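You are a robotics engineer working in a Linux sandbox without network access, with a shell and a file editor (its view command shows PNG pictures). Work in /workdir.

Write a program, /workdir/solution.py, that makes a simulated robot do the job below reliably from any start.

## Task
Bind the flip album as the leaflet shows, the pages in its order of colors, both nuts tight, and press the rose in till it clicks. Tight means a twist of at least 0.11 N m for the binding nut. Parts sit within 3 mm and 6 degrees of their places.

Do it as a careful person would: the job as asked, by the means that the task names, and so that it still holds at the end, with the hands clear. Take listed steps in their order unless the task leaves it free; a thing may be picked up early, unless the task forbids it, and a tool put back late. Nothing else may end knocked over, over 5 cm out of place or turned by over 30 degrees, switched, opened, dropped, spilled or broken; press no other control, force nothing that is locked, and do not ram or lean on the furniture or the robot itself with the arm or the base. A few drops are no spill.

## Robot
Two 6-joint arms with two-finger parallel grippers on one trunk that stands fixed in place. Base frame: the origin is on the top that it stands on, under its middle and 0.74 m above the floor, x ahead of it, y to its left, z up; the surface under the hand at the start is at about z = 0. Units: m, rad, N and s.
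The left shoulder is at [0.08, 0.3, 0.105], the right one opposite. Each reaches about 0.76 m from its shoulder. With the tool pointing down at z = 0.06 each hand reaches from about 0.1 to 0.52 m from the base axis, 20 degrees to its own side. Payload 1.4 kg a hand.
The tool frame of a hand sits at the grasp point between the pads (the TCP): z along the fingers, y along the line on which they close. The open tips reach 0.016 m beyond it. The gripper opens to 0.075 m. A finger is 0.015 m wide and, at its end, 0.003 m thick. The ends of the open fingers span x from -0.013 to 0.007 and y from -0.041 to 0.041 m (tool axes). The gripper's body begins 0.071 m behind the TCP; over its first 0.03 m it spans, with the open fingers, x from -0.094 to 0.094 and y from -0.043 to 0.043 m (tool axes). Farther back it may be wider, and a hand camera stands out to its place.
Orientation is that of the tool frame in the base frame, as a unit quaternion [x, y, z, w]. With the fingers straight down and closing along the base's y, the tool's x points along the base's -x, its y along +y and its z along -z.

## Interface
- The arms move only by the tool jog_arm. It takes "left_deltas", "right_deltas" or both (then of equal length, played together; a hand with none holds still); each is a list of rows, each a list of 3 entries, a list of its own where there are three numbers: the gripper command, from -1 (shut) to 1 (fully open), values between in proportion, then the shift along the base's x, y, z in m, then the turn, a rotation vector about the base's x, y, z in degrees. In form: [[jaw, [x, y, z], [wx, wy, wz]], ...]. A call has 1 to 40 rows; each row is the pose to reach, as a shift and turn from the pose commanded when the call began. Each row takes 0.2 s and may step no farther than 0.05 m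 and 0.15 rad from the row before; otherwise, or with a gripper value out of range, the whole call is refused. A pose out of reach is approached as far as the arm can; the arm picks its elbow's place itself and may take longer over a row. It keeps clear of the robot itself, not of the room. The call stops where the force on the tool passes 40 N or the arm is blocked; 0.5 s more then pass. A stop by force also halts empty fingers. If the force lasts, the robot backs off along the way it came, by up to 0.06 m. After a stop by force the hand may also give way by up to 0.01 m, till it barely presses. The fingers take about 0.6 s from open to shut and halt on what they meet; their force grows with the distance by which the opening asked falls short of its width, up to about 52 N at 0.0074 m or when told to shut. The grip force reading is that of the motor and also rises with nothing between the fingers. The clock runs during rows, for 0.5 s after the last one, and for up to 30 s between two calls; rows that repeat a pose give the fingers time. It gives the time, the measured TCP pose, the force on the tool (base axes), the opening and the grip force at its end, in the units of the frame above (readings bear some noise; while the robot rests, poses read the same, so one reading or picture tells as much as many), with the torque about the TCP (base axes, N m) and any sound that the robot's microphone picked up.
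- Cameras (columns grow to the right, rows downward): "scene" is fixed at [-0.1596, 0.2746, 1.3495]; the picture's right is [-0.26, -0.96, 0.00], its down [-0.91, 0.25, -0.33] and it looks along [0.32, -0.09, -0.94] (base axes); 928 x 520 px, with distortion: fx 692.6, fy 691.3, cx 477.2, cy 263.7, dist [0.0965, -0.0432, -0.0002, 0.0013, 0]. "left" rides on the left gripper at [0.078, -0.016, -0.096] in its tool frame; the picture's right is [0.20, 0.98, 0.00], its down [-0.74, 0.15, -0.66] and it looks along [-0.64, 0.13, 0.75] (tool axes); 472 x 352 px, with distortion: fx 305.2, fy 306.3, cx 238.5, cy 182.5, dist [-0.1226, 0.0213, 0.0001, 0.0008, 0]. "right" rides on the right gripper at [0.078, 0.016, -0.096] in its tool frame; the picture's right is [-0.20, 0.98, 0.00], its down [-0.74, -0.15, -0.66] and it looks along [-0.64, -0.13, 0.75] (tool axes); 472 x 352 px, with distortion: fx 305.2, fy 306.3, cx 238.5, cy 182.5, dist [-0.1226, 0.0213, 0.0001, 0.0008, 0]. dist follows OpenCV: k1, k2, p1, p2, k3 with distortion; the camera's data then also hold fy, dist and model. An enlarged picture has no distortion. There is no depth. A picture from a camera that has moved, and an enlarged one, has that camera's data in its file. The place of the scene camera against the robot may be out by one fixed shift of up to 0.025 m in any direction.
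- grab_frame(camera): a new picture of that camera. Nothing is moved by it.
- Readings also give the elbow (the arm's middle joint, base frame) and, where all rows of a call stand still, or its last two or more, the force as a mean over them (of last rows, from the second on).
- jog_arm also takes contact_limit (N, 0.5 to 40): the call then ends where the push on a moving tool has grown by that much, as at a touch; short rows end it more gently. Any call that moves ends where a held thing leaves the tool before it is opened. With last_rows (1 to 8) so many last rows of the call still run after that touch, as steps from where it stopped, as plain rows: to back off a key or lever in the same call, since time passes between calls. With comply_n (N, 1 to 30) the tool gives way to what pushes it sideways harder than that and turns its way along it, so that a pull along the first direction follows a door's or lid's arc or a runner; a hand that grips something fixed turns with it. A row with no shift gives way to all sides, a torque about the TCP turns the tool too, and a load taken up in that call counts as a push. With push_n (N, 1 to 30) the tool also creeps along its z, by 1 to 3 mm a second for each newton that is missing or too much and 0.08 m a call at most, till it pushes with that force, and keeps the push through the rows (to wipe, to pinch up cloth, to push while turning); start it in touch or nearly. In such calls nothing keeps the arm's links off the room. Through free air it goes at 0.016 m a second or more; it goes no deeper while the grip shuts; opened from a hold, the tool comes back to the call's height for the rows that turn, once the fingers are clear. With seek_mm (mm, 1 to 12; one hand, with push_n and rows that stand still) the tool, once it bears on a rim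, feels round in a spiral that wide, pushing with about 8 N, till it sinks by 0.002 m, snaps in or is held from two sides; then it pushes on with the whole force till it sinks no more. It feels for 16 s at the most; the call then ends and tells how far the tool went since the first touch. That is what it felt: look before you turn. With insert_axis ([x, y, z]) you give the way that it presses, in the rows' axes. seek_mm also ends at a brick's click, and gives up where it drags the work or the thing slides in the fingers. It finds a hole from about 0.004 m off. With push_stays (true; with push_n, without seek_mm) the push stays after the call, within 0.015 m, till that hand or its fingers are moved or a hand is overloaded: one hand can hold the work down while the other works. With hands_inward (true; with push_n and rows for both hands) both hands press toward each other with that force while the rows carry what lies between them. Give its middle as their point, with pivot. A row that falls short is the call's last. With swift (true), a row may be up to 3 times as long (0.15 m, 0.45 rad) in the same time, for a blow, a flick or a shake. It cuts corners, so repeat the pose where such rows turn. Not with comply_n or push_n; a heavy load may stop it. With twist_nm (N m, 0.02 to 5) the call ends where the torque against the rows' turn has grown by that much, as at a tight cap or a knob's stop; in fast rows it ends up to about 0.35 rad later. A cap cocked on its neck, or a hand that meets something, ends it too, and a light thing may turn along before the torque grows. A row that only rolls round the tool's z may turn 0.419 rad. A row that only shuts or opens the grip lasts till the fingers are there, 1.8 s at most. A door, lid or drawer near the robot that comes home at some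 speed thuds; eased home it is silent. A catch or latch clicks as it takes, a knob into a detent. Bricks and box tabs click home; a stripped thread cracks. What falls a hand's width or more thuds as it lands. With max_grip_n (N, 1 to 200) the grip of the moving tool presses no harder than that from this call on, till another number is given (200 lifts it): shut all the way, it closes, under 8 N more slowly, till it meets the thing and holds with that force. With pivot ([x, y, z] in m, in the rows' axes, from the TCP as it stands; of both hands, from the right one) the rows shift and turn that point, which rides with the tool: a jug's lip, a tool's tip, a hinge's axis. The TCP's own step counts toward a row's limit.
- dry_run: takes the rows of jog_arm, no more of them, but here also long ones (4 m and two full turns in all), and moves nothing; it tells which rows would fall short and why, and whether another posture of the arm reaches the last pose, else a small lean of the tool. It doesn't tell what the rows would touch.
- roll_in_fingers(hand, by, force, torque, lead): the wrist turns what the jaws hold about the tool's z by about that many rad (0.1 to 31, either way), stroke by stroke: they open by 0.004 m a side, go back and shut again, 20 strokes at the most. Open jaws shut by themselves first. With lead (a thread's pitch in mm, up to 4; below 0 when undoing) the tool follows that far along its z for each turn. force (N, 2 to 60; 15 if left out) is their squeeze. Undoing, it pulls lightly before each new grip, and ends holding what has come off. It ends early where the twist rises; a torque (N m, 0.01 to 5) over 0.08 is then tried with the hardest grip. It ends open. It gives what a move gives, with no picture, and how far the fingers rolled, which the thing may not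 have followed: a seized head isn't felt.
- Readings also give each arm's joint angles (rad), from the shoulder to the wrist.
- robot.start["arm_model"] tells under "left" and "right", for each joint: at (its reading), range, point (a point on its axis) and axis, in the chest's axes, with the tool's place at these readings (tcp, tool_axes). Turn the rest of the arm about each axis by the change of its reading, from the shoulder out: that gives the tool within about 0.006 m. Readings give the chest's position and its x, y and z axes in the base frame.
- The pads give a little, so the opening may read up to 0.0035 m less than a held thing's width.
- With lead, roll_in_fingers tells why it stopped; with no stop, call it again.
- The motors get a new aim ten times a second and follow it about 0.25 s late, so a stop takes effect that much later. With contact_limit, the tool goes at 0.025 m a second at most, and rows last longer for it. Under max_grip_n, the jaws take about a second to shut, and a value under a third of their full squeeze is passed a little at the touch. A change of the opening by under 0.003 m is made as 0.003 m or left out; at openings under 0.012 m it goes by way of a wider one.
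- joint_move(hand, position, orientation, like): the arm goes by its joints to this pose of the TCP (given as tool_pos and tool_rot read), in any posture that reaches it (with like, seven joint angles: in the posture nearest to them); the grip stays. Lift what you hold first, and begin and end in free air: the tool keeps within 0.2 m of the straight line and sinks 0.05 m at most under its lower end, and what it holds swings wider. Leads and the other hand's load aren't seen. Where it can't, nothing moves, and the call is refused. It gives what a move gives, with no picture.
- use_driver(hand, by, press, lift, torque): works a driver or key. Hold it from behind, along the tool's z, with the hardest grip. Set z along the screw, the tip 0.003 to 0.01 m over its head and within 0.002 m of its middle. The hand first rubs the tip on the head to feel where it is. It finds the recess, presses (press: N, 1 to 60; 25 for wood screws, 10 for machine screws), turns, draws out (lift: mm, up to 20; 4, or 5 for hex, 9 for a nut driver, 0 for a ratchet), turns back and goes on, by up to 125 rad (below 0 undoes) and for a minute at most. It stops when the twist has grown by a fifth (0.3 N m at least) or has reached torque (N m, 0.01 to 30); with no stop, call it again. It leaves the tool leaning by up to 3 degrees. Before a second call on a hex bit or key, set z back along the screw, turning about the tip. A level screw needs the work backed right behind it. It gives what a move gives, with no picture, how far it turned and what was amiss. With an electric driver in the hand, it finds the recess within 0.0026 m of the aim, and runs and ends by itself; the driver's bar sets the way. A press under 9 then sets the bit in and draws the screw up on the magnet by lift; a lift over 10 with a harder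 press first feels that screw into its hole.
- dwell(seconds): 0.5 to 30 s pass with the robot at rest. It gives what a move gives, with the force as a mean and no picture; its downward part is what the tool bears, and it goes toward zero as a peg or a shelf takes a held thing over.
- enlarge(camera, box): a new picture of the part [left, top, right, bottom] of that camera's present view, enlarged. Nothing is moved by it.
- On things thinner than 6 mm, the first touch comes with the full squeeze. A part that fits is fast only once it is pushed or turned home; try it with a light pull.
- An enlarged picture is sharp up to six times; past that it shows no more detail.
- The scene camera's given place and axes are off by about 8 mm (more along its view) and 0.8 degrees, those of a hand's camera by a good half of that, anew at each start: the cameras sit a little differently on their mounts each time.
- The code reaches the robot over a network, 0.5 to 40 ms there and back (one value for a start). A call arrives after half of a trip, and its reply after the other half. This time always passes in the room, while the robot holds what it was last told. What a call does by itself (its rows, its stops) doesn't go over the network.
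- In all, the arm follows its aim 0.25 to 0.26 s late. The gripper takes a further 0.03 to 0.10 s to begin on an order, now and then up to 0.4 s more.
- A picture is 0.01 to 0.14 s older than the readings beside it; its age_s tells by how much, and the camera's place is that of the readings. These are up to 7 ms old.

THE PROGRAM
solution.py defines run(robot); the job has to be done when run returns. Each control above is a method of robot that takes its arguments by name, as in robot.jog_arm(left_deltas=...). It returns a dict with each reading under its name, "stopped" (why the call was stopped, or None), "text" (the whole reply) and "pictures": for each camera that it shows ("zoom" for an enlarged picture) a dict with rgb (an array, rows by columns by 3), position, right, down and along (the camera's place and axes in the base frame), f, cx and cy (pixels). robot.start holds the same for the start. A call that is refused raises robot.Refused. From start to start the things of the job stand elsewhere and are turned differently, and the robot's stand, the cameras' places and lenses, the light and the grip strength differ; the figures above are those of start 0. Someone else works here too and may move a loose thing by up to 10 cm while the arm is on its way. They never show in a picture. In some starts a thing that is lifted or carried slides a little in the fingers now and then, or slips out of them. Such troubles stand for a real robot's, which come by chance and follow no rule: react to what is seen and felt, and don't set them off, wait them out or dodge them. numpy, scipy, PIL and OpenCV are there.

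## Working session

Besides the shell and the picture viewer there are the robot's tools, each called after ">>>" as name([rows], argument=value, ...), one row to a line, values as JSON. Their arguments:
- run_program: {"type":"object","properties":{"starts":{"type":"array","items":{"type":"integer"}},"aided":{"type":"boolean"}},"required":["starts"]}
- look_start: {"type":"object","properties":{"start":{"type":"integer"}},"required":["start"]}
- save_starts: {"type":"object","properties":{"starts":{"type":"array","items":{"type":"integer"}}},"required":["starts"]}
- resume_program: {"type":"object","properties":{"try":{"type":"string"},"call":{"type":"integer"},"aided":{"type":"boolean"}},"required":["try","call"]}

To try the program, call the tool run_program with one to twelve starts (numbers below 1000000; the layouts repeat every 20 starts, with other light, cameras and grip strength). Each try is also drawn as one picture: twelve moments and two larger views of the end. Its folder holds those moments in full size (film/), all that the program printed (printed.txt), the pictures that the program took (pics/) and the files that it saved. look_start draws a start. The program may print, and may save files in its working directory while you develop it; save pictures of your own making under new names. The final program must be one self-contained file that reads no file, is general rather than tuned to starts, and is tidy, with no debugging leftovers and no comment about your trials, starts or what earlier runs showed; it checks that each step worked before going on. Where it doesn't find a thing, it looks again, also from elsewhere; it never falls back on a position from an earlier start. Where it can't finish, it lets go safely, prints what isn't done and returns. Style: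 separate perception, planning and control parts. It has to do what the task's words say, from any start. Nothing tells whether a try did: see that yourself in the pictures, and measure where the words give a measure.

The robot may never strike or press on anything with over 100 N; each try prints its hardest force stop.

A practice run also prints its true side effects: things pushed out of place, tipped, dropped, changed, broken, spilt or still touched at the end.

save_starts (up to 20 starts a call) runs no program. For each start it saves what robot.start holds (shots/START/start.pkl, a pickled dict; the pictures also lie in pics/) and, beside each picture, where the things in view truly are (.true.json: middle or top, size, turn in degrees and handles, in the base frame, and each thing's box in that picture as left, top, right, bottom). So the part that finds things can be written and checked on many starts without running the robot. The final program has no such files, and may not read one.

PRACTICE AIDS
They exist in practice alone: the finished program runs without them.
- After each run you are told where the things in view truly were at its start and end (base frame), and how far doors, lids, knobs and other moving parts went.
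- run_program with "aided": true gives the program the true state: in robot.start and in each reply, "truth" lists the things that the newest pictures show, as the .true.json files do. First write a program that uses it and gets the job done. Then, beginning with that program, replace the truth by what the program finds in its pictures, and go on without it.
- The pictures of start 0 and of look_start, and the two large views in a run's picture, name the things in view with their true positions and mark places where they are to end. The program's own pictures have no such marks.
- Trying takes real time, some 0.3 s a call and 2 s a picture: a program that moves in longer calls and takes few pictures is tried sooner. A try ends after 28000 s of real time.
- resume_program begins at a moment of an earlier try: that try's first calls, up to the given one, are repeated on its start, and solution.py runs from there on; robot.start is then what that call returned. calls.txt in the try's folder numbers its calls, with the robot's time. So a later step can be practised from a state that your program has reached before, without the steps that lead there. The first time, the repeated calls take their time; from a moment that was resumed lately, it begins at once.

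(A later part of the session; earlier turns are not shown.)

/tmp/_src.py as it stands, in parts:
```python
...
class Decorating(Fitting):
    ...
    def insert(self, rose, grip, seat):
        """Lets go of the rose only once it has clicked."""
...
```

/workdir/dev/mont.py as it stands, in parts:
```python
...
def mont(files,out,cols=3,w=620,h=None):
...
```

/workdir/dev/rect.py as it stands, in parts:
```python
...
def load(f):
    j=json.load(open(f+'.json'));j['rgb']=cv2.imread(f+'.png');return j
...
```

>>> run_program(starts=[144,145,146,147,148,149,152,153,155,156,157,158], aided=true)

```text
start 144: the program ran to its end; ended at 1236 s after 986 calls; force stops 0; side effects: none; picture: runs/059_start144/film.png
truly, at the start (base frame, m): back cover middle [0.142, 0.178, 0.03], turned 19.0 degrees; spacer strip middle [0.439, 0.256, 0.017], turned -1.0 degrees; album page middle [0.339, -0.017, 0.019], turned -91.0 degrees; spacer strip middle [0.439, 0.213, 0.017], turned -1.0 degrees; album page middle [0.261, 0.355, 0.019], turned -91.0 degrees; spacer strip middle [0.438, 0.17, 0.017], turned -1.0 degrees; album page middle [0.425, -0.019, 0.019], turned -91.0 degrees; spacer strip middle [0.437, 0.127, 0.017], turned -1.0 degrees; album page middle [0.433, 0.351, 0.019], turned -91.0 degrees; spacer strip middle [0.436, 0.084, 0.017], turned -1.0 degrees; album page middle [0.253, -0.015, 0.017], turned -91.0 degrees; front cover middle [0.347, 0.357, 0.017], turned -91.0 degrees; binding nut middle [0.105, -0.169, 0.009], turned 59.0 degrees; binding nut middle [0.285, -0.121, 0.015], turned 119.0 degrees; paper rose middle [0.359, 0.364, 0.029], turned 99.0 degrees; page rest middle [0.347, 0.357, 0.011], turned -91.0 degrees
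truly, at the end (base frame, m): back cover middle [0.284, 0.17, 0.033], turned -135.0 degrees; spacer strip middle [0.298, 0.156, 0.012], turned -135.0 degrees; album page middle [0.281, 0.167, 0.017], turned -135.0 degrees; spacer strip middle [0.298, 0.156, 0.019], turned -135.0 degrees; album page middle [0.281, 0.168, 0.024], turned -135.0 degrees; spacer strip middle [0.298, 0.156, 0.026], turned -135.0 degrees; album page middle [0.281, 0.168, 0.031], turned -135.0 degrees; spacer strip middle [0.298, 0.157, 0.033], turned -135.0 degrees; album page middle [0.282, 0.167, 0.038], turned -135.0 degrees; spacer strip middle [0.298, 0.157, 0.04], turned -134.0 degrees; album page middle [0.281, 0.167, 0.043], turned -135.0 degrees; front cover middle [0.284, 0.17, 0.047], turned -135.0 degrees; binding nut middle [0.33, 0.188, 0.058], turned -68.0 degrees; binding nut middle [0.266, 0.124, 0.058], turned -49.0 degrees; paper rose middle [0.249, 0.149, 0.055], turned 6.0 degrees; page rest middle [0.347, 0.357, 0.011], turned -91.0 degrees
DONE

start 145: the program ran to its end; ended at 1129 s after 896 calls; force stops 0; side effects: none; picture: runs/059_start145/film.png
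truly, at the start (base frame, m): back cover middle [0.219, 0.189, 0.033], turned 104.0 degrees; spacer strip middle [0.428, 0.311, 0.017], turned 1.0 degrees; album page middle [0.336, 0.035, 0.019], turned -89.0 degrees; spacer strip middle [0.428, 0.268, 0.017], turned 1.0 degrees; album page middle [0.246, 0.404, 0.019], turned -89.0 degrees; spacer strip middle [0.429, 0.225, 0.017], turned 1.0 degrees; album page middle [0.422, 0.036, 0.019], turned -89.0 degrees; spacer strip middle [0.429, 0.182, 0.017], turned 1.0 degrees; album page middle [0.418, 0.406, 0.019], turned -89.0 degrees; spacer strip middle [0.43, 0.139, 0.017], turned 1.0 degrees; album page middle [0.25, 0.034, 0.017], turned -89.0 degrees; front cover middle [0.332, 0.409, 0.017], turned -89.0 degrees; binding nut middle [0.434, -0.069, 0.015], turned -70.0 degrees; binding nut middle [0.189, -0.119, 0.015], turned 114.0 degrees; paper rose middle [0.186, 0.472, 0.016], turned 177.0 degrees; spacer rest middle [0.429, 0.225, 0.011], turned -89.0 degrees
truly, at the end (base frame, m): back cover middle [0.265, 0.223, 0.033], turned -126.0 degrees; spacer strip middle [0.282, 0.212, 0.012], turned -126.0 degrees; album page middle [0.263, 0.22, 0.017], turned -126.0 degrees; spacer strip middle [0.282, 0.211, 0.019], turned -126.0 degrees; album page middle [0.264, 0.219, 0.024], turned -126.0 degrees; spacer strip middle [0.282, 0.211, 0.026], turned -126.0 degrees; album page middle [0.263, 0.221, 0.031], turned -126.0 degrees; spacer strip middle [0.282, 0.211, 0.033], turned -126.0 degrees; album page middle [0.263, 0.22, 0.038], turned -126.0 degrees; spacer strip middle [0.282, 0.212, 0.04], turned -126.0 degrees; album page middle [0.264, 0.22, 0.043], turned -126.0 degrees; front cover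 middle [0.266, 0.223, 0.047], turned -126.0 degrees; binding nut middle [0.255, 0.175, 0.058], turned 59.0 degrees; binding nut middle [0.308, 0.248, 0.058], turned 70.0 degrees; paper rose middle [0.235, 0.197, 0.055], turned 62.0 degrees; spacer rest middle [0.429, 0.225, 0.011], turned -89.0 degrees
DONE

start 146: the program ran to its end; ended at 1239 s after 967 calls; force stops 0; side effects: none; picture: runs/059_start146/film.png
truly, at the start (base frame, m): back cover middle [0.162, 0.193, 0.031], turned -153.0 degrees; spacer strip middle [0.432, 0.257, 0.017], turned 0.0 degrees; album page middle [0.338, -0.018, 0.019], turned -90.0 degrees; spacer strip middle [0.432, 0.214, 0.017], turned 0.0 degrees; album page middle [0.25, 0.352, 0.019], turned -90.0 degrees; spacer strip middle [0.432, 0.171, 0.017], turned 0.0 degrees; album page middle [0.424, -0.018, 0.019], turned -90.0 degrees; spacer strip middle [0.432, 0.128, 0.017], turned 0.0 degrees; album page middle [0.422, 0.352, 0.019], turned -90.0 degrees; spacer strip middle [0.432, 0.085, 0.017], turned 0.0 degrees; album page middle [0.252, -0.018, 0.017], turned -90.0 degrees; front cover middle [0.336, 0.356, 0.017], turned -90.0 degrees; binding nut middle [0.353, -0.21, 0.015], turned 174.0 degrees; paper rose middle [0.34, 0.455, 0.016], turned -116.0 degrees; page rest middle [0.336, 0.356, 0.011], turned -90.0 degrees; spacer rest middle [0.432, 0.171, 0.011], turned -90.0 degrees
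truly, at the end (base frame, m): back cover middle [0.261, 0.179, 0.033], turned -135.0 degrees; spacer strip middle [0.275, 0.165, 0.012], turned -135.0 degrees; album page middle [0.258, 0.176, 0.017], turned -135.0 degrees; spacer strip middle [0.275, 0.165, 0.019], turned -135.0 degrees; album page middle [0.258, 0.176, 0.024], turned -135.0 degrees; spacer strip middle [0.275, 0.165, 0.026], turned -135.0 degrees; album page middle [0.258, 0.176, 0.031], turned -135.0 degrees; spacer strip middle [0.275, 0.165, 0.033], turned -135.0 degrees; album page middle [0.258, 0.177, 0.038], turned -135.0 degrees; spacer strip middle [0.275, 0.165, 0.04], turned -135.0 degrees; album page middle [0.259, 0.177, 0.043], turned -135.0 degrees; front cover middle [0.261, 0.179, 0.047], turned -135.0 degrees; binding nut middle [0.307, 0.197, 0.058], turned -72.0 degrees; binding nut middle [0.244, 0.133, 0.058], turned 36.0 degrees; paper rose middle [0.226, 0.158, 0.055], turned 145.0 degrees; page rest middle [0.336, 0.356, 0.011], turned -90.0 degrees
DONE

start 147: the program ran to its end; ended at 1233 s after 930 calls; force stops 0; side effects: none; picture: runs/059_start147/film.png
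truly, at the start (base frame, m): back cover middle [0.192, 0.156, 0.033], turned 136.0 degrees; spacer strip middle [0.424, 0.26, 0.017], turned 0.0 degrees; album page middle [0.328, -0.015, 0.019], turned -90.0 degrees; spacer strip middle [0.424, 0.217, 0.017], turned 0.0 degrees; album page middle [0.243, 0.355, 0.019], turned -90.0 degrees; spacer strip middle [0.424, 0.174, 0.017], turned 0.0 degrees; album page middle [0.414, -0.015, 0.019], turned -90.0 degrees; spacer strip middle [0.424, 0.131, 0.017], turned 0.0 degrees; album page middle [0.415, 0.355, 0.019], turned -90.0 degrees; album page middle [0.242, -0.015, 0.017], turned -90.0 degrees; front cover middle [0.329, 0.359, 0.017], turned -90.0 degrees; binding nut middle [0.381, -0.146, 0.015], turned -55.0 degrees; binding nut middle [0.185, -0.165, 0.015], turned -35.0 degrees; paper rose middle [0.493, 0.383, 0.016], turned -131.0 degrees; page rest middle [0.329, 0.359, 0.011], turned -90.0 degrees; spacer rest middle [0.424, 0.174, 0.011], turned -90.0 degrees
truly, at the end (base frame, m): back cover middle [0.26, 0.175, 0.033], turned -133.0 degrees; spacer strip middle [0.275, 0.161, 0.012], turned -133.0 degrees; album page middle [0.257, 0.172, 0.017], turned -133.0 degrees; spacer strip middle [0.275, 0.161, 0.019], turned -133.0 degrees; album page middle [0.257, 0.172, 0.024], turned -133.0 degrees; spacer strip middle [0.275, 0.162, 0.026], turned -133.0 degrees; album page middle [0.257, 0.173, 0.031], turned -133.0 degrees; spacer strip middle [0.275, 0.162, 0.033], turned -133.0 degrees; album page middle [0.257, 0.173, 0.038], turned -133.0 degrees; spacer strip middle [0.275, 0.162, 0.04], turned -133.0 degrees; album page middle [0.257, 0.173, 0.043], turned -132.0 degrees; front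 cover middle [0.26, 0.176, 0.047], turned -133.0 degrees; binding nut middle [0.244, 0.129, 0.058], turned -127.0 degrees; binding nut middle [0.305, 0.195, 0.058], turned -84.0 degrees; paper rose middle [0.225, 0.153, 0.055], turned 23.0 degrees; page rest middle [0.329, 0.359, 0.011], turned -90.0 degrees
DONE

start 148: the program ran to its end; ended at 1055 s after 904 calls; force stops 0; side effects: none; picture: runs/059_start148/film.png
truly, at the start (base frame, m): back cover middle [0.215, 0.177, 0.033], turned 5.0 degrees; spacer strip middle [0.385, 0.306, 0.017], turned 0.0 degrees; album page middle [0.29, 0.031, 0.019], turned -90.0 degrees; spacer strip middle [0.385, 0.263, 0.017], turned 0.0 degrees; album page middle [0.204, 0.401, 0.019], turned -90.0 degrees; spacer strip middle [0.385, 0.22, 0.017], turned 0.0 degrees; album page middle [0.376, 0.031, 0.019], turned -90.0 degrees; spacer strip middle [0.385, 0.177, 0.017], turned 0.0 degrees; album page middle [0.376, 0.401, 0.019], turned -90.0 degrees; spacer strip middle [0.385, 0.134, 0.017], turned 0.0 degrees; album page middle [0.204, 0.031, 0.017], turned -90.0 degrees; front cover middle [0.29, 0.405, 0.017], turned -90.0 degrees; binding nut middle [0.143, -0.144, 0.015], turned -127.0 degrees; binding nut middle [0.107, -0.056, 0.009], turned 64.0 degrees; paper rose middle [0.144, 0.462, 0.016], turned -54.0 degrees; spacer rest middle [0.385, 0.22, 0.011], turned -90.0 degrees
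truly, at the end (base frame, m): back cover middle [0.222, 0.215, 0.033], turned -124.0 degrees; spacer strip middle [0.239, 0.204, 0.012], turned -124.0 degrees; album page middle [0.221, 0.212, 0.017], turned -124.0 degrees; spacer strip middle [0.239, 0.204, 0.019], turned -124.0 degrees; album page middle [0.22, 0.212, 0.024], turned -124.0 degrees; spacer strip middle [0.239, 0.204, 0.026], turned -124.0 degrees; album page middle [0.22, 0.213, 0.031], turned -125.0 degrees; spacer strip middle [0.239, 0.205, 0.033], turned -125.0 degrees; album page middle [0.221, 0.212, 0.038], turned -125.0 degrees; spacer strip middle [0.239, 0.205, 0.04], turned -124.0 degrees; album page middle [0.221, 0.213, 0.043], turned -124.0 degrees; front cover middle [0.223, 0.216, 0.047], turned -124.0 degrees; binding nut middle [0.213, 0.167, 0.058], turned 159.0 degrees; binding nut middle [0.264, 0.241, 0.058], turned 23.0 degrees; paper rose middle [0.192, 0.188, 0.055], turned 110.0 degrees; spacer rest middle [0.385, 0.22, 0.011], turned -90.0 degrees
DONE

start 149: the program ran to its end; ended at 1196 s after 909 calls; force stops 0; side effects: none; picture: runs/059_start149/film.png
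truly, at the start (base frame, m): back cover middle [0.265, 0.217, 0.033], turned -57.0 degrees; spacer strip middle [0.44, 0.301, 0.017], turned -1.0 degrees; album page middle [0.342, 0.027, 0.019], turned -91.0 degrees; spacer strip middle [0.44, 0.258, 0.017], turned -1.0 degrees; album page middle [0.26, 0.398, 0.019], turned -91.0 degrees; spacer strip middle [0.439, 0.215, 0.017], turned -1.0 degrees; album page middle [0.428, 0.026, 0.019], turned -91.0 degrees; spacer strip middle [0.439, 0.172, 0.017], turned -1.0 degrees; album page middle [0.432, 0.396, 0.019], turned -91.0 degrees; spacer strip middle [0.438, 0.129, 0.017], turned -1.0 degrees; album page middle [0.256, 0.028, 0.017], turned -91.0 degrees; front cover middle [0.346, 0.401, 0.017], turned -91.0 degrees; binding nut middle [0.1, -0.025, 0.009], turned 0.0 degrees; binding nut middle [0.284, -0.069, 0.015], turned 15.0 degrees; paper rose middle [0.323, 0.648, 0.011], turned 58.0 degrees; spacer rest middle [0.439, 0.215, 0.011], turned -91.0 degrees
truly, at the end (base frame, m): back cover middle [0.279, 0.217, 0.033], turned -123.0 degrees; spacer strip middle [0.296, 0.206, 0.012], turned -122.0 degrees; album page middle [0.277, 0.214, 0.017], turned -122.0 degrees; spacer strip middle [0.296, 0.206, 0.019], turned -122.0 degrees; album page middle [0.276, 0.214, 0.024], turned -122.0 degrees; spacer strip middle [0.296, 0.206, 0.026], turned -122.0 degrees; album page middle [0.276, 0.214, 0.031], turned -123.0 degrees; spacer strip middle [0.296, 0.206, 0.033], turned -123.0 degrees; album page middle [0.276, 0.214, 0.038], turned -123.0 degrees; spacer strip middle [0.295, 0.207, 0.04], turned -122.0 degrees; album page middle [0.277, 0.214, 0.043], turned -123.0 degrees; front cover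 middle [0.279, 0.217, 0.047], turned -123.0 degrees; binding nut middle [0.32, 0.244, 0.058], turned -53.0 degrees; binding nut middle [0.271, 0.168, 0.058], turned -72.0 degrees; paper rose middle [0.249, 0.189, 0.055], turned -179.0 degrees; spacer rest middle [0.439, 0.215, 0.011], turned -91.0 degrees
DONE

start 152: the program ran to its end; ended at 1213 s after 951 calls; force stops 0; side effects: none; picture: runs/059_start152/film.png
truly, at the start (base frame, m): back cover middle [0.278, 0.164, 0.033], turned -72.0 degrees; spacer strip middle [0.443, 0.248, 0.017], turned -1.0 degrees; album page middle [0.342, -0.025, 0.019], turned -91.0 degrees; spacer strip middle [0.442, 0.205, 0.017], turned -1.0 degrees; album page middle [0.264, 0.347, 0.019], turned -91.0 degrees; spacer strip middle [0.441, 0.162, 0.017], turned -1.0 degrees; album page middle [0.428, -0.027, 0.019], turned -91.0 degrees; spacer strip middle [0.44, 0.119, 0.017], turned -1.0 degrees; album page middle [0.436, 0.343, 0.019], turned -91.0 degrees; album page middle [0.256, -0.023, 0.017], turned -91.0 degrees; front cover middle [0.35, 0.349, 0.017], turned -91.0 degrees; binding nut middle [0.313, -0.169, 0.015], turned -33.0 degrees; binding nut middle [0.207, -0.183, 0.015], turned -75.0 degrees; paper rose middle [0.336, 0.432, 0.016], turned -133.0 degrees; page rest middle [0.35, 0.349, 0.011], turned -91.0 degrees; spacer rest middle [0.441, 0.162, 0.011], turned -91.0 degrees
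truly, at the end (base frame, m): back cover middle [0.276, 0.166, 0.033], turned -135.0 degrees; spacer strip middle [0.29, 0.152, 0.012], turned -135.0 degrees; album page middle [0.273, 0.163, 0.017], turned -135.0 degrees; spacer strip middle [0.29, 0.152, 0.019], turned -135.0 degrees; album page middle [0.273, 0.164, 0.024], turned -135.0 degrees; spacer strip middle [0.29, 0.152, 0.026], turned -135.0 degrees; album page middle [0.273, 0.164, 0.031], turned -135.0 degrees; spacer strip middle [0.29, 0.152, 0.033], turned -135.0 degrees; album page middle [0.273, 0.164, 0.038], turned -135.0 degrees; spacer strip middle [0.29, 0.152, 0.04], turned -135.0 degrees; album page middle [0.274, 0.164, 0.043], turned -135.0 degrees; front cover middle [0.276, 0.167, 0.047], turned -136.0 degrees; binding nut middle [0.258, 0.12, 0.058], turned -94.0 degrees; binding nut middle [0.322, 0.184, 0.058], turned -135.0 degrees; paper rose middle [0.241, 0.146, 0.055], turned 23.0 degrees; page rest middle [0.35, 0.349, 0.011], turned -91.0 degrees
DONE

start 153: the program ran to its end; ended at 1273 s after 966 calls; force stops 0; side effects: none; picture: runs/059_start153/film.png
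truly, at the start (base frame, m): back cover middle [0.282, 0.216, 0.033], turned 4.0 degrees; spacer strip middle [0.435, 0.256, 0.017], turned 0.0 degrees; album page middle [0.34, -0.019, 0.019], turned -90.0 degrees; spacer strip middle [0.435, 0.213, 0.017], turned 0.0 degrees; album page middle [0.254, 0.351, 0.019], turned -90.0 degrees; spacer strip middle [0.435, 0.17, 0.017], turned 0.0 degrees; album page middle [0.426, -0.019, 0.019], turned -90.0 degrees; spacer strip middle [0.435, 0.127, 0.017], turned 0.0 degrees; album page middle [0.426, 0.351, 0.019], turned -90.0 degrees; spacer strip middle [0.435, 0.084, 0.017], turned 0.0 degrees; album page middle [0.254, -0.019, 0.017], turned -90.0 degrees; front cover middle [0.34, 0.355, 0.017], turned -90.0 degrees; binding nut middle [0.231, -0.119, 0.015], turned -79.0 degrees; binding nut middle [0.249, -0.207, 0.015], turned 144.0 degrees; page rest middle [0.34, 0.355, 0.011], turned -90.0 degrees; spacer rest middle [0.435, 0.17, 0.011], turned -90.0 degrees
truly, at the end (base frame, m): back cover middle [0.266, 0.174, 0.033], turned -136.0 degrees; spacer strip middle [0.28, 0.159, 0.012], turned -135.0 degrees; album page middle [0.263, 0.171, 0.017], turned -135.0 degrees; spacer strip middle [0.28, 0.16, 0.019], turned -135.0 degrees; album page middle [0.263, 0.171, 0.024], turned -135.0 degrees; spacer strip middle [0.28, 0.159, 0.026], turned -135.0 degrees; album page middle [0.263, 0.172, 0.031], turned -136.0 degrees; spacer strip middle [0.28, 0.16, 0.033], turned -136.0 degrees; album page middle [0.263, 0.171, 0.038], turned -135.0 degrees; spacer strip middle [0.28, 0.16, 0.04], turned -136.0 degrees; album page middle [0.263, 0.172, 0.043], turned -136.0 degrees; front cover middle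 [0.266, 0.174, 0.047], turned -135.0 degrees; binding nut middle [0.312, 0.191, 0.058], turned 134.0 degrees; binding nut middle [0.248, 0.128, 0.058], turned -6.0 degrees; paper rose middle [0.231, 0.153, 0.055], turned 71.0 degrees; page rest middle [0.34, 0.355, 0.011], turned -90.0 degrees
DONE

start 155: the program ran to its end; ended at 1217 s after 900 calls; force stops 0; side effects: none; picture: runs/059_start155/film.png
truly, at the start (base frame, m): back cover middle [0.222, 0.134, 0.033], turned 149.0 degrees; spacer strip middle [0.39, 0.207, 0.017], turned 1.0 degrees; album page middle [0.299, -0.07, 0.019], turned -89.0 degrees; spacer strip middle [0.39, 0.164, 0.017], turned 1.0 degrees; album page middle [0.207, 0.299, 0.019], turned -89.0 degrees; spacer strip middle [0.391, 0.121, 0.017], turned 1.0 degrees; album page middle [0.385, -0.069, 0.019], turned -89.0 degrees; spacer strip middle [0.392, 0.078, 0.017], turned 1.0 degrees; album page middle [0.379, 0.301, 0.019], turned -89.0 degrees; spacer strip middle [0.392, 0.035, 0.017], turned 1.0 degrees; album page middle [0.213, -0.071, 0.017], turned -89.0 degrees; front cover middle [0.293, 0.304, 0.017], turned -89.0 degrees; binding nut middle [0.337, -0.177, 0.015], turned 13.0 degrees; binding nut middle [0.022, -0.109, 0.009], turned 41.0 degrees; paper rose middle [0.303, 0.418, 0.016], turned 142.0 degrees; page rest middle [0.293, 0.304, 0.011], turned -89.0 degrees
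truly, at the end (base frame, m): back cover middle [0.213, 0.131, 0.033], turned -145.0 degrees; spacer strip middle [0.224, 0.114, 0.012], turned -145.0 degrees; album page middle [0.21, 0.129, 0.017], turned -145.0 degrees; spacer strip middle [0.225, 0.115, 0.019], turned -146.0 degrees; album page middle [0.21, 0.128, 0.024], turned -145.0 degrees; spacer strip middle [0.225, 0.115, 0.026], turned -145.0 degrees; album page middle [0.21, 0.129, 0.031], turned -145.0 degrees; spacer strip middle [0.225, 0.115, 0.033], turned -146.0 degrees; album page middle [0.21, 0.129, 0.038], turned -145.0 degrees; spacer strip middle [0.224, 0.115, 0.04], turned -145.0 degrees; album page middle [0.21, 0.13, 0.043], turned -145.0 degrees; front cover middle [0.213, 0.132, 0.047], turned -145.0 degrees; binding nut middle [0.188, 0.089, 0.058], turned -129.0 degrees; binding nut middle [0.262, 0.14, 0.058], turned -80.0 degrees; paper rose middle [0.175, 0.117, 0.055], turned -33.0 degrees; page rest middle [0.293, 0.304, 0.011], turned -89.0 degrees
DONE

start 156: the program ran to its end; ended at 1241 s after 936 calls; force stops 0; side effects: none; picture: runs/059_start156/film.png
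truly, at the start (base frame, m): back cover middle [0.262, 0.189, 0.033], turned -143.0 degrees; spacer strip middle [0.435, 0.256, 0.017], turned 0.0 degrees; album page middle [0.34, -0.019, 0.019], turned -90.0 degrees; spacer strip middle [0.435, 0.213, 0.017], turned 0.0 degrees; album page middle [0.254, 0.351, 0.019], turned -90.0 degrees; spacer strip middle [0.435, 0.17, 0.017], turned 0.0 degrees; album page middle [0.426, -0.019, 0.019], turned -90.0 degrees; spacer strip middle [0.435, 0.127, 0.017], turned 0.0 degrees; album page middle [0.426, 0.351, 0.019], turned -90.0 degrees; spacer strip middle [0.435, 0.084, 0.017], turned 0.0 degrees; album page middle [0.254, -0.019, 0.017], turned -90.0 degrees; front cover middle [0.34, 0.355, 0.017], turned -90.0 degrees; paper rose middle [0.48, 0.43, 0.016], turned 75.0 degrees; page rest middle [0.34, 0.355, 0.011], turned -90.0 degrees; spacer rest middle [0.435, 0.17, 0.011], turned -90.0 degrees; project board middle [0.475, 0.17, 0.003], turned -90.0 degrees
truly, at the end (base frame, m): back cover middle [0.257, 0.177, 0.033], turned -134.0 degrees; spacer strip middle [0.272, 0.162, 0.012], turned -134.0 degrees; album page middle [0.254, 0.174, 0.017], turned -134.0 degrees; spacer strip middle [0.272, 0.162, 0.019], turned -134.0 degrees; album page middle [0.254, 0.173, 0.024], turned -134.0 degrees; spacer strip middle [0.272, 0.163, 0.026], turned -134.0 degrees; album page middle [0.254, 0.174, 0.031], turned -134.0 degrees; spacer strip middle [0.271, 0.162, 0.033], turned -134.0 degrees; album page middle [0.254, 0.174, 0.038], turned -134.0 degrees; spacer strip middle [0.271, 0.163, 0.04], turned -134.0 degrees; album page middle [0.255, 0.174, 0.043], turned -134.0 degrees; front cover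 middle [0.257, 0.177, 0.047], turned -134.0 degrees; binding nut middle [0.302, 0.195, 0.058], turned 104.0 degrees; binding nut middle [0.24, 0.13, 0.058], turned 3.0 degrees; paper rose middle [0.222, 0.155, 0.055], turned -120.0 degrees; page rest middle [0.34, 0.355, 0.011], turned -90.0 degrees
DONE

start 157: the program ran to its end; ended at 1191 s after 950 calls; force stops 0; side effects: none; picture: runs/059_start157/film.png
truly, at the start (base frame, m): back cover middle [0.252, 0.233, 0.033], turned 12.0 degrees; spacer strip middle [0.441, 0.311, 0.017], turned 1.0 degrees; album page middle [0.348, 0.035, 0.019], turned -89.0 degrees; spacer strip middle [0.441, 0.268, 0.017], turned 1.0 degrees; album page middle [0.259, 0.405, 0.019], turned -89.0 degrees; spacer strip middle [0.442, 0.225, 0.017], turned 1.0 degrees; album page middle [0.434, 0.036, 0.019], turned -89.0 degrees; spacer strip middle [0.442, 0.182, 0.017], turned 1.0 degrees; album page middle [0.431, 0.406, 0.019], turned -89.0 degrees; spacer strip middle [0.442, 0.139, 0.017], turned 1.0 degrees; album page middle [0.262, 0.035, 0.017], turned -89.0 degrees; front cover middle [0.345, 0.409, 0.017], turned -89.0 degrees; binding nut middle [0.423, -0.174, 0.009], turned 105.0 degrees; binding nut middle [0.241, -0.129, 0.015], turned -78.0 degrees; paper rose middle [0.239, 0.565, 0.016], turned -29.0 degrees; spacer rest middle [0.442, 0.225, 0.011], turned -89.0 degrees
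truly, at the end (base frame, m): back cover middle [0.275, 0.226, 0.033], turned -119.0 degrees; album page middle [0.273, 0.223, 0.017], turned -119.0 degrees; spacer strip middle [0.293, 0.216, 0.019], turned -119.0 degrees; album page middle [0.273, 0.224, 0.024], turned -120.0 degrees; spacer strip middle [0.293, 0.217, 0.026], turned -120.0 degrees; album page middle [0.273, 0.224, 0.031], turned -120.0 degrees; spacer strip middle [0.293, 0.217, 0.033], turned -120.0 degrees; album page middle [0.273, 0.224, 0.038], turned -120.0 degrees; spacer strip middle [0.293, 0.217, 0.04], turned -119.0 degrees; album page middle [0.274, 0.223, 0.043], turned -120.0 degrees; front cover middle [0.276, 0.227, 0.047], turned -119.0 degrees; binding nut middle [0.27, 0.177, 0.058], turned -9.0 degrees; binding nut middle [0.315, 0.256, 0.058], turned 143.0 degrees; paper rose middle [0.247, 0.197, 0.055], turned 153.0 degrees; spacer rest middle [0.442, 0.225, 0.011], turned -90.0 degrees; project board middle [0.482, 0.225, 0.003], turned -89.0 degrees
DONE

start 158: the program ran to its end; ended at 1218 s after 1360 calls; force stops 0; side effects: none; picture: runs/059_start158/film.png
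truly, at the start (base frame, m): back cover middle [0.193, 0.064, 0.033], turned -11.0 degrees; spacer strip middle [0.385, 0.206, 0.017], turned 0.0 degrees; album page middle [0.29, -0.069, 0.019], turned -90.0 degrees; spacer strip middle [0.385, 0.163, 0.017], turned 0.0 degrees; album page middle [0.204, 0.301, 0.019], turned -90.0 degrees; spacer strip middle [0.385, 0.12, 0.017], turned 0.0 degrees; album page middle [0.376, -0.069, 0.019], turned -90.0 degrees; spacer strip middle [0.385, 0.077, 0.017], turned 0.0 degrees; album page middle [0.376, 0.301, 0.019], turned -90.0 degrees; spacer strip middle [0.385, 0.034, 0.017], turned 0.0 degrees; album page middle [0.204, -0.069, 0.017], turned -90.0 degrees; front cover middle [0.29, 0.305, 0.017], turned -90.0 degrees; binding nut middle [0.088, -0.106, 0.009], turned -121.0 degrees; binding nut middle [0.402, -0.269, 0.015], turned -54.0 degrees; paper rose middle [0.144, 0.35, 0.016], turned 129.0 degrees; page rest middle [0.29, 0.305, 0.011], turned -90.0 degrees
truly, at the end (base frame, m): back cover middle [0.211, 0.128, 0.033], turned -148.0 degrees; album page middle [0.208, 0.126, 0.017], turned -148.0 degrees; spacer strip middle [0.222, 0.11, 0.019], turned -148.0 degrees; album page middle [0.208, 0.125, 0.024], turned -148.0 degrees; spacer strip middle [0.222, 0.111, 0.026], turned -148.0 degrees; album page middle [0.208, 0.126, 0.031], turned -148.0 degrees; spacer strip middle [0.222, 0.111, 0.033], turned -148.0 degrees; album page middle [0.208, 0.126, 0.038], turned -148.0 degrees; spacer strip middle [0.222, 0.112, 0.04], turned -148.0 degrees; album page middle [0.208, 0.126, 0.043], turned -148.0 degrees; front cover middle [0.211, 0.128, 0.047], turned -148.0 degrees; binding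 nut middle [0.26, 0.135, 0.058], turned 99.0 degrees; binding nut middle [0.183, 0.087, 0.058], turned -174.0 degrees; paper rose middle [0.172, 0.115, 0.055], turned -95.0 degrees; page rest middle [0.29, 0.305, 0.011], turned -90.0 degrees; spacer rest middle [0.385, 0.127, 0.011], turned -90.0 degrees
DONE
```

```bash
cd /workdir; for d in runs/059_start*; do echo "$(basename $d): missed $(grep -h MISSED $d/log.txt | awk '{printf "%s ", $3}') | setb $(grep -h SETBACK $d/log.txt | awk '{printf "%s:%s ", $3,$4}') | press $(grep -c PRESS $d/log.txt) | rearr $(grep -h rearrange $d/log.txt | awk '{printf "%s/%s ", $3,$4}') | !! $(grep -c '!!' $d/log.txt) dry $(grep -c ' dry ' $d/log.txt)"; done; grep -h '!!' runs/059_start*/log.txt | cut -d' ' -f2- | sed 's/[0-9.]\+/N/g' | cut -c1-150 | sort | uniq -c | sort -rn | head -20; ls shots/0 shots/0/pics; du -sh runs
```

```text
059_start144: missed pink spacer purple purple nut nut  | setb  | press 0 | rearr rose/left nut/right  | !! 3 dry 27
059_start145: missed spacer purple nut nut  | setb nut:0  | press 0 | rearr  | !! 4 dry 22
059_start146: missed pink nut  | setb nut:0.0206  | press 0 | rearr nut/right nut/right  | !! 3 dry 24
059_start147: missed pink yellow purple nut nut  | setb rose:0.0215  | press 0 | rearr  | !! 3 dry 27
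059_start148: missed spacer nut nut  | setb  | press 0 | rearr  | !! 3 dry 30
059_start149: missed  | setb  | press 0 | rearr rose/left rose/left  | !! 3 dry 28
059_start152: missed pink spacer spacer  | setb  | press 0 | rearr nut/right nut/right  | !! 3 dry 21
059_start153: missed pink yellow nut  | setb pink:0.0395 rose:0.0215  | press 0 | rearr nut/right rose/left  | !! 4 dry 25
059_start155: missed spacer spacer  | setb  | press 0 | rearr nut/right nut/right  | !! 3 dry 20
059_start156: missed nut  | setb green:0.0422 nut:0.0206  | press 0 | rearr nut/right nut/right  | !! 4 dry 21
059_start157: missed purple front nut nut  | setb nut:0.0211  | press 0 | rearr nut/right  | !! 3 dry 20
059_start158: missed spacer  | setb  | press 0 | rearr nut/right  | !! 5 dry 452
     24 !! jog_arm stopped in row N (left hand): the torque grew by the amount asked; the commanded pose is now the measured one {'stopped in row N (left hand
     12 !! jog_arm None {'heard': 'snap'}
      3 !! jog_arm stopped in row N (left hand): the held thing left the tool; the commanded pose is now the measured one {'stopped in row N (left hand)': 'th
      2 !! jog_arm None {'left hand out of reach, approached as far as the arm can': "row N (row N: the arm would meet the robot's body; short by N m and N ra
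shots/0:
pics
start.pkl

shots/0/pics:
000_left.json
000_left.png
000_left.true.json
000_right.json
000_right.png
000_right.true.json
000_scene.json
000_scene.png
000_scene.true.json
2.7G	runs
```

```bash
cd /workdir; python3 - <<'EOF'
import json,cv2,numpy as np,sys,glob
sys.path.insert(0,'dev');from mont import mont
ims=[]
for k in range(20):
    d=json.load(open('shots/%d/pics/000_scene.true.json'%k));d=d if isinstance(d,list) else d['things']
    L=[t for t in d if t['name']=='leaflet']
    im=cv2.imread('shots/%d/pics/000_scene.png'%k)
    if not L: print(k,'no leaflet');continue
    b=L[0].get('box') or L[0].get('picture_box');
    if k==0: print(L[0])
    l,t,r,bb=[int(x) for x in b];c=im[max(t-5,0):bb+5,max(l-5,0):r+5]
    ims.append(cv2.resize(c,(340,240),interpolation=cv2.INTER_CUBIC))
mont(ims,'v/a.png',4,340)
EOF
ls v | head -50
```

```text
0 no leaflet
1 no leaflet
2 no leaflet
3 no leaflet
4 no leaflet
5 no leaflet
6 no leaflet
7 no leaflet
8 no leaflet
9 no leaflet
10 no leaflet
11 no leaflet
12 no leaflet
13 no leaflet
14 no leaflet
15 no leaflet
16 no leaflet
17 no leaflet
18 no leaflet
19 no leaflet
a.png
a120.png
a127.png
b.png
m0.png
m1.png
m2.png
m3.png
m4.pngTraceback (most recent call last):
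  File "<stdin>", line 13, in <module>
  File "/workdir/dev/mont.py", line 5, in mont
    h=max(i.shape[0] for i in ims);rows=(len(ims)+cols-1)//cols
ValueError: max() iterable argument is empty
```

View /workdir/v/a.png

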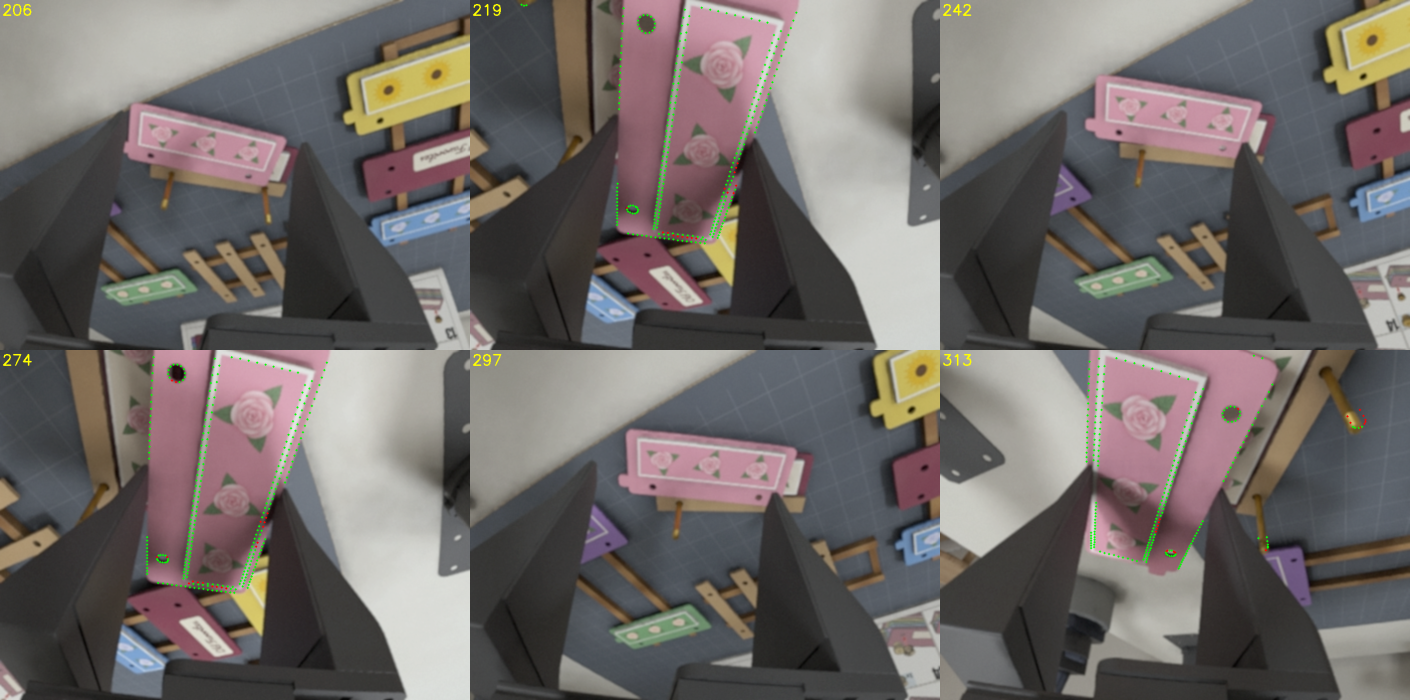

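```bash
cd /workdir; python3 - <<'EOF'
import json,cv2,numpy as np,sys,glob
sys.path.insert(0,'dev');from mont import mont
ims=[]
for k in range(20):
    im=cv2.imread('shots/%d/pics/000_scene.png'%k);J=json.load(open('shots/%d/pics/000_scene.json'%k))
    P=np.array([0.65,0.17,0.14])-J['position'];u=int(J['cx']+J['f']*(P@J['right'])/(P@J['along']));v=int(J['cy']+J['f']*(P@J['down'])/(P@J['along']))
    im=cv2.copyMakeBorder(im,200,200,200,200,cv2.BORDER_CONSTANT)
    ims.append(im[v+200-110:v+200+110,u+200-175:u+200+175])
mont(ims,'v/a.png',4,350)
EOF
```

```text
(no output)
```

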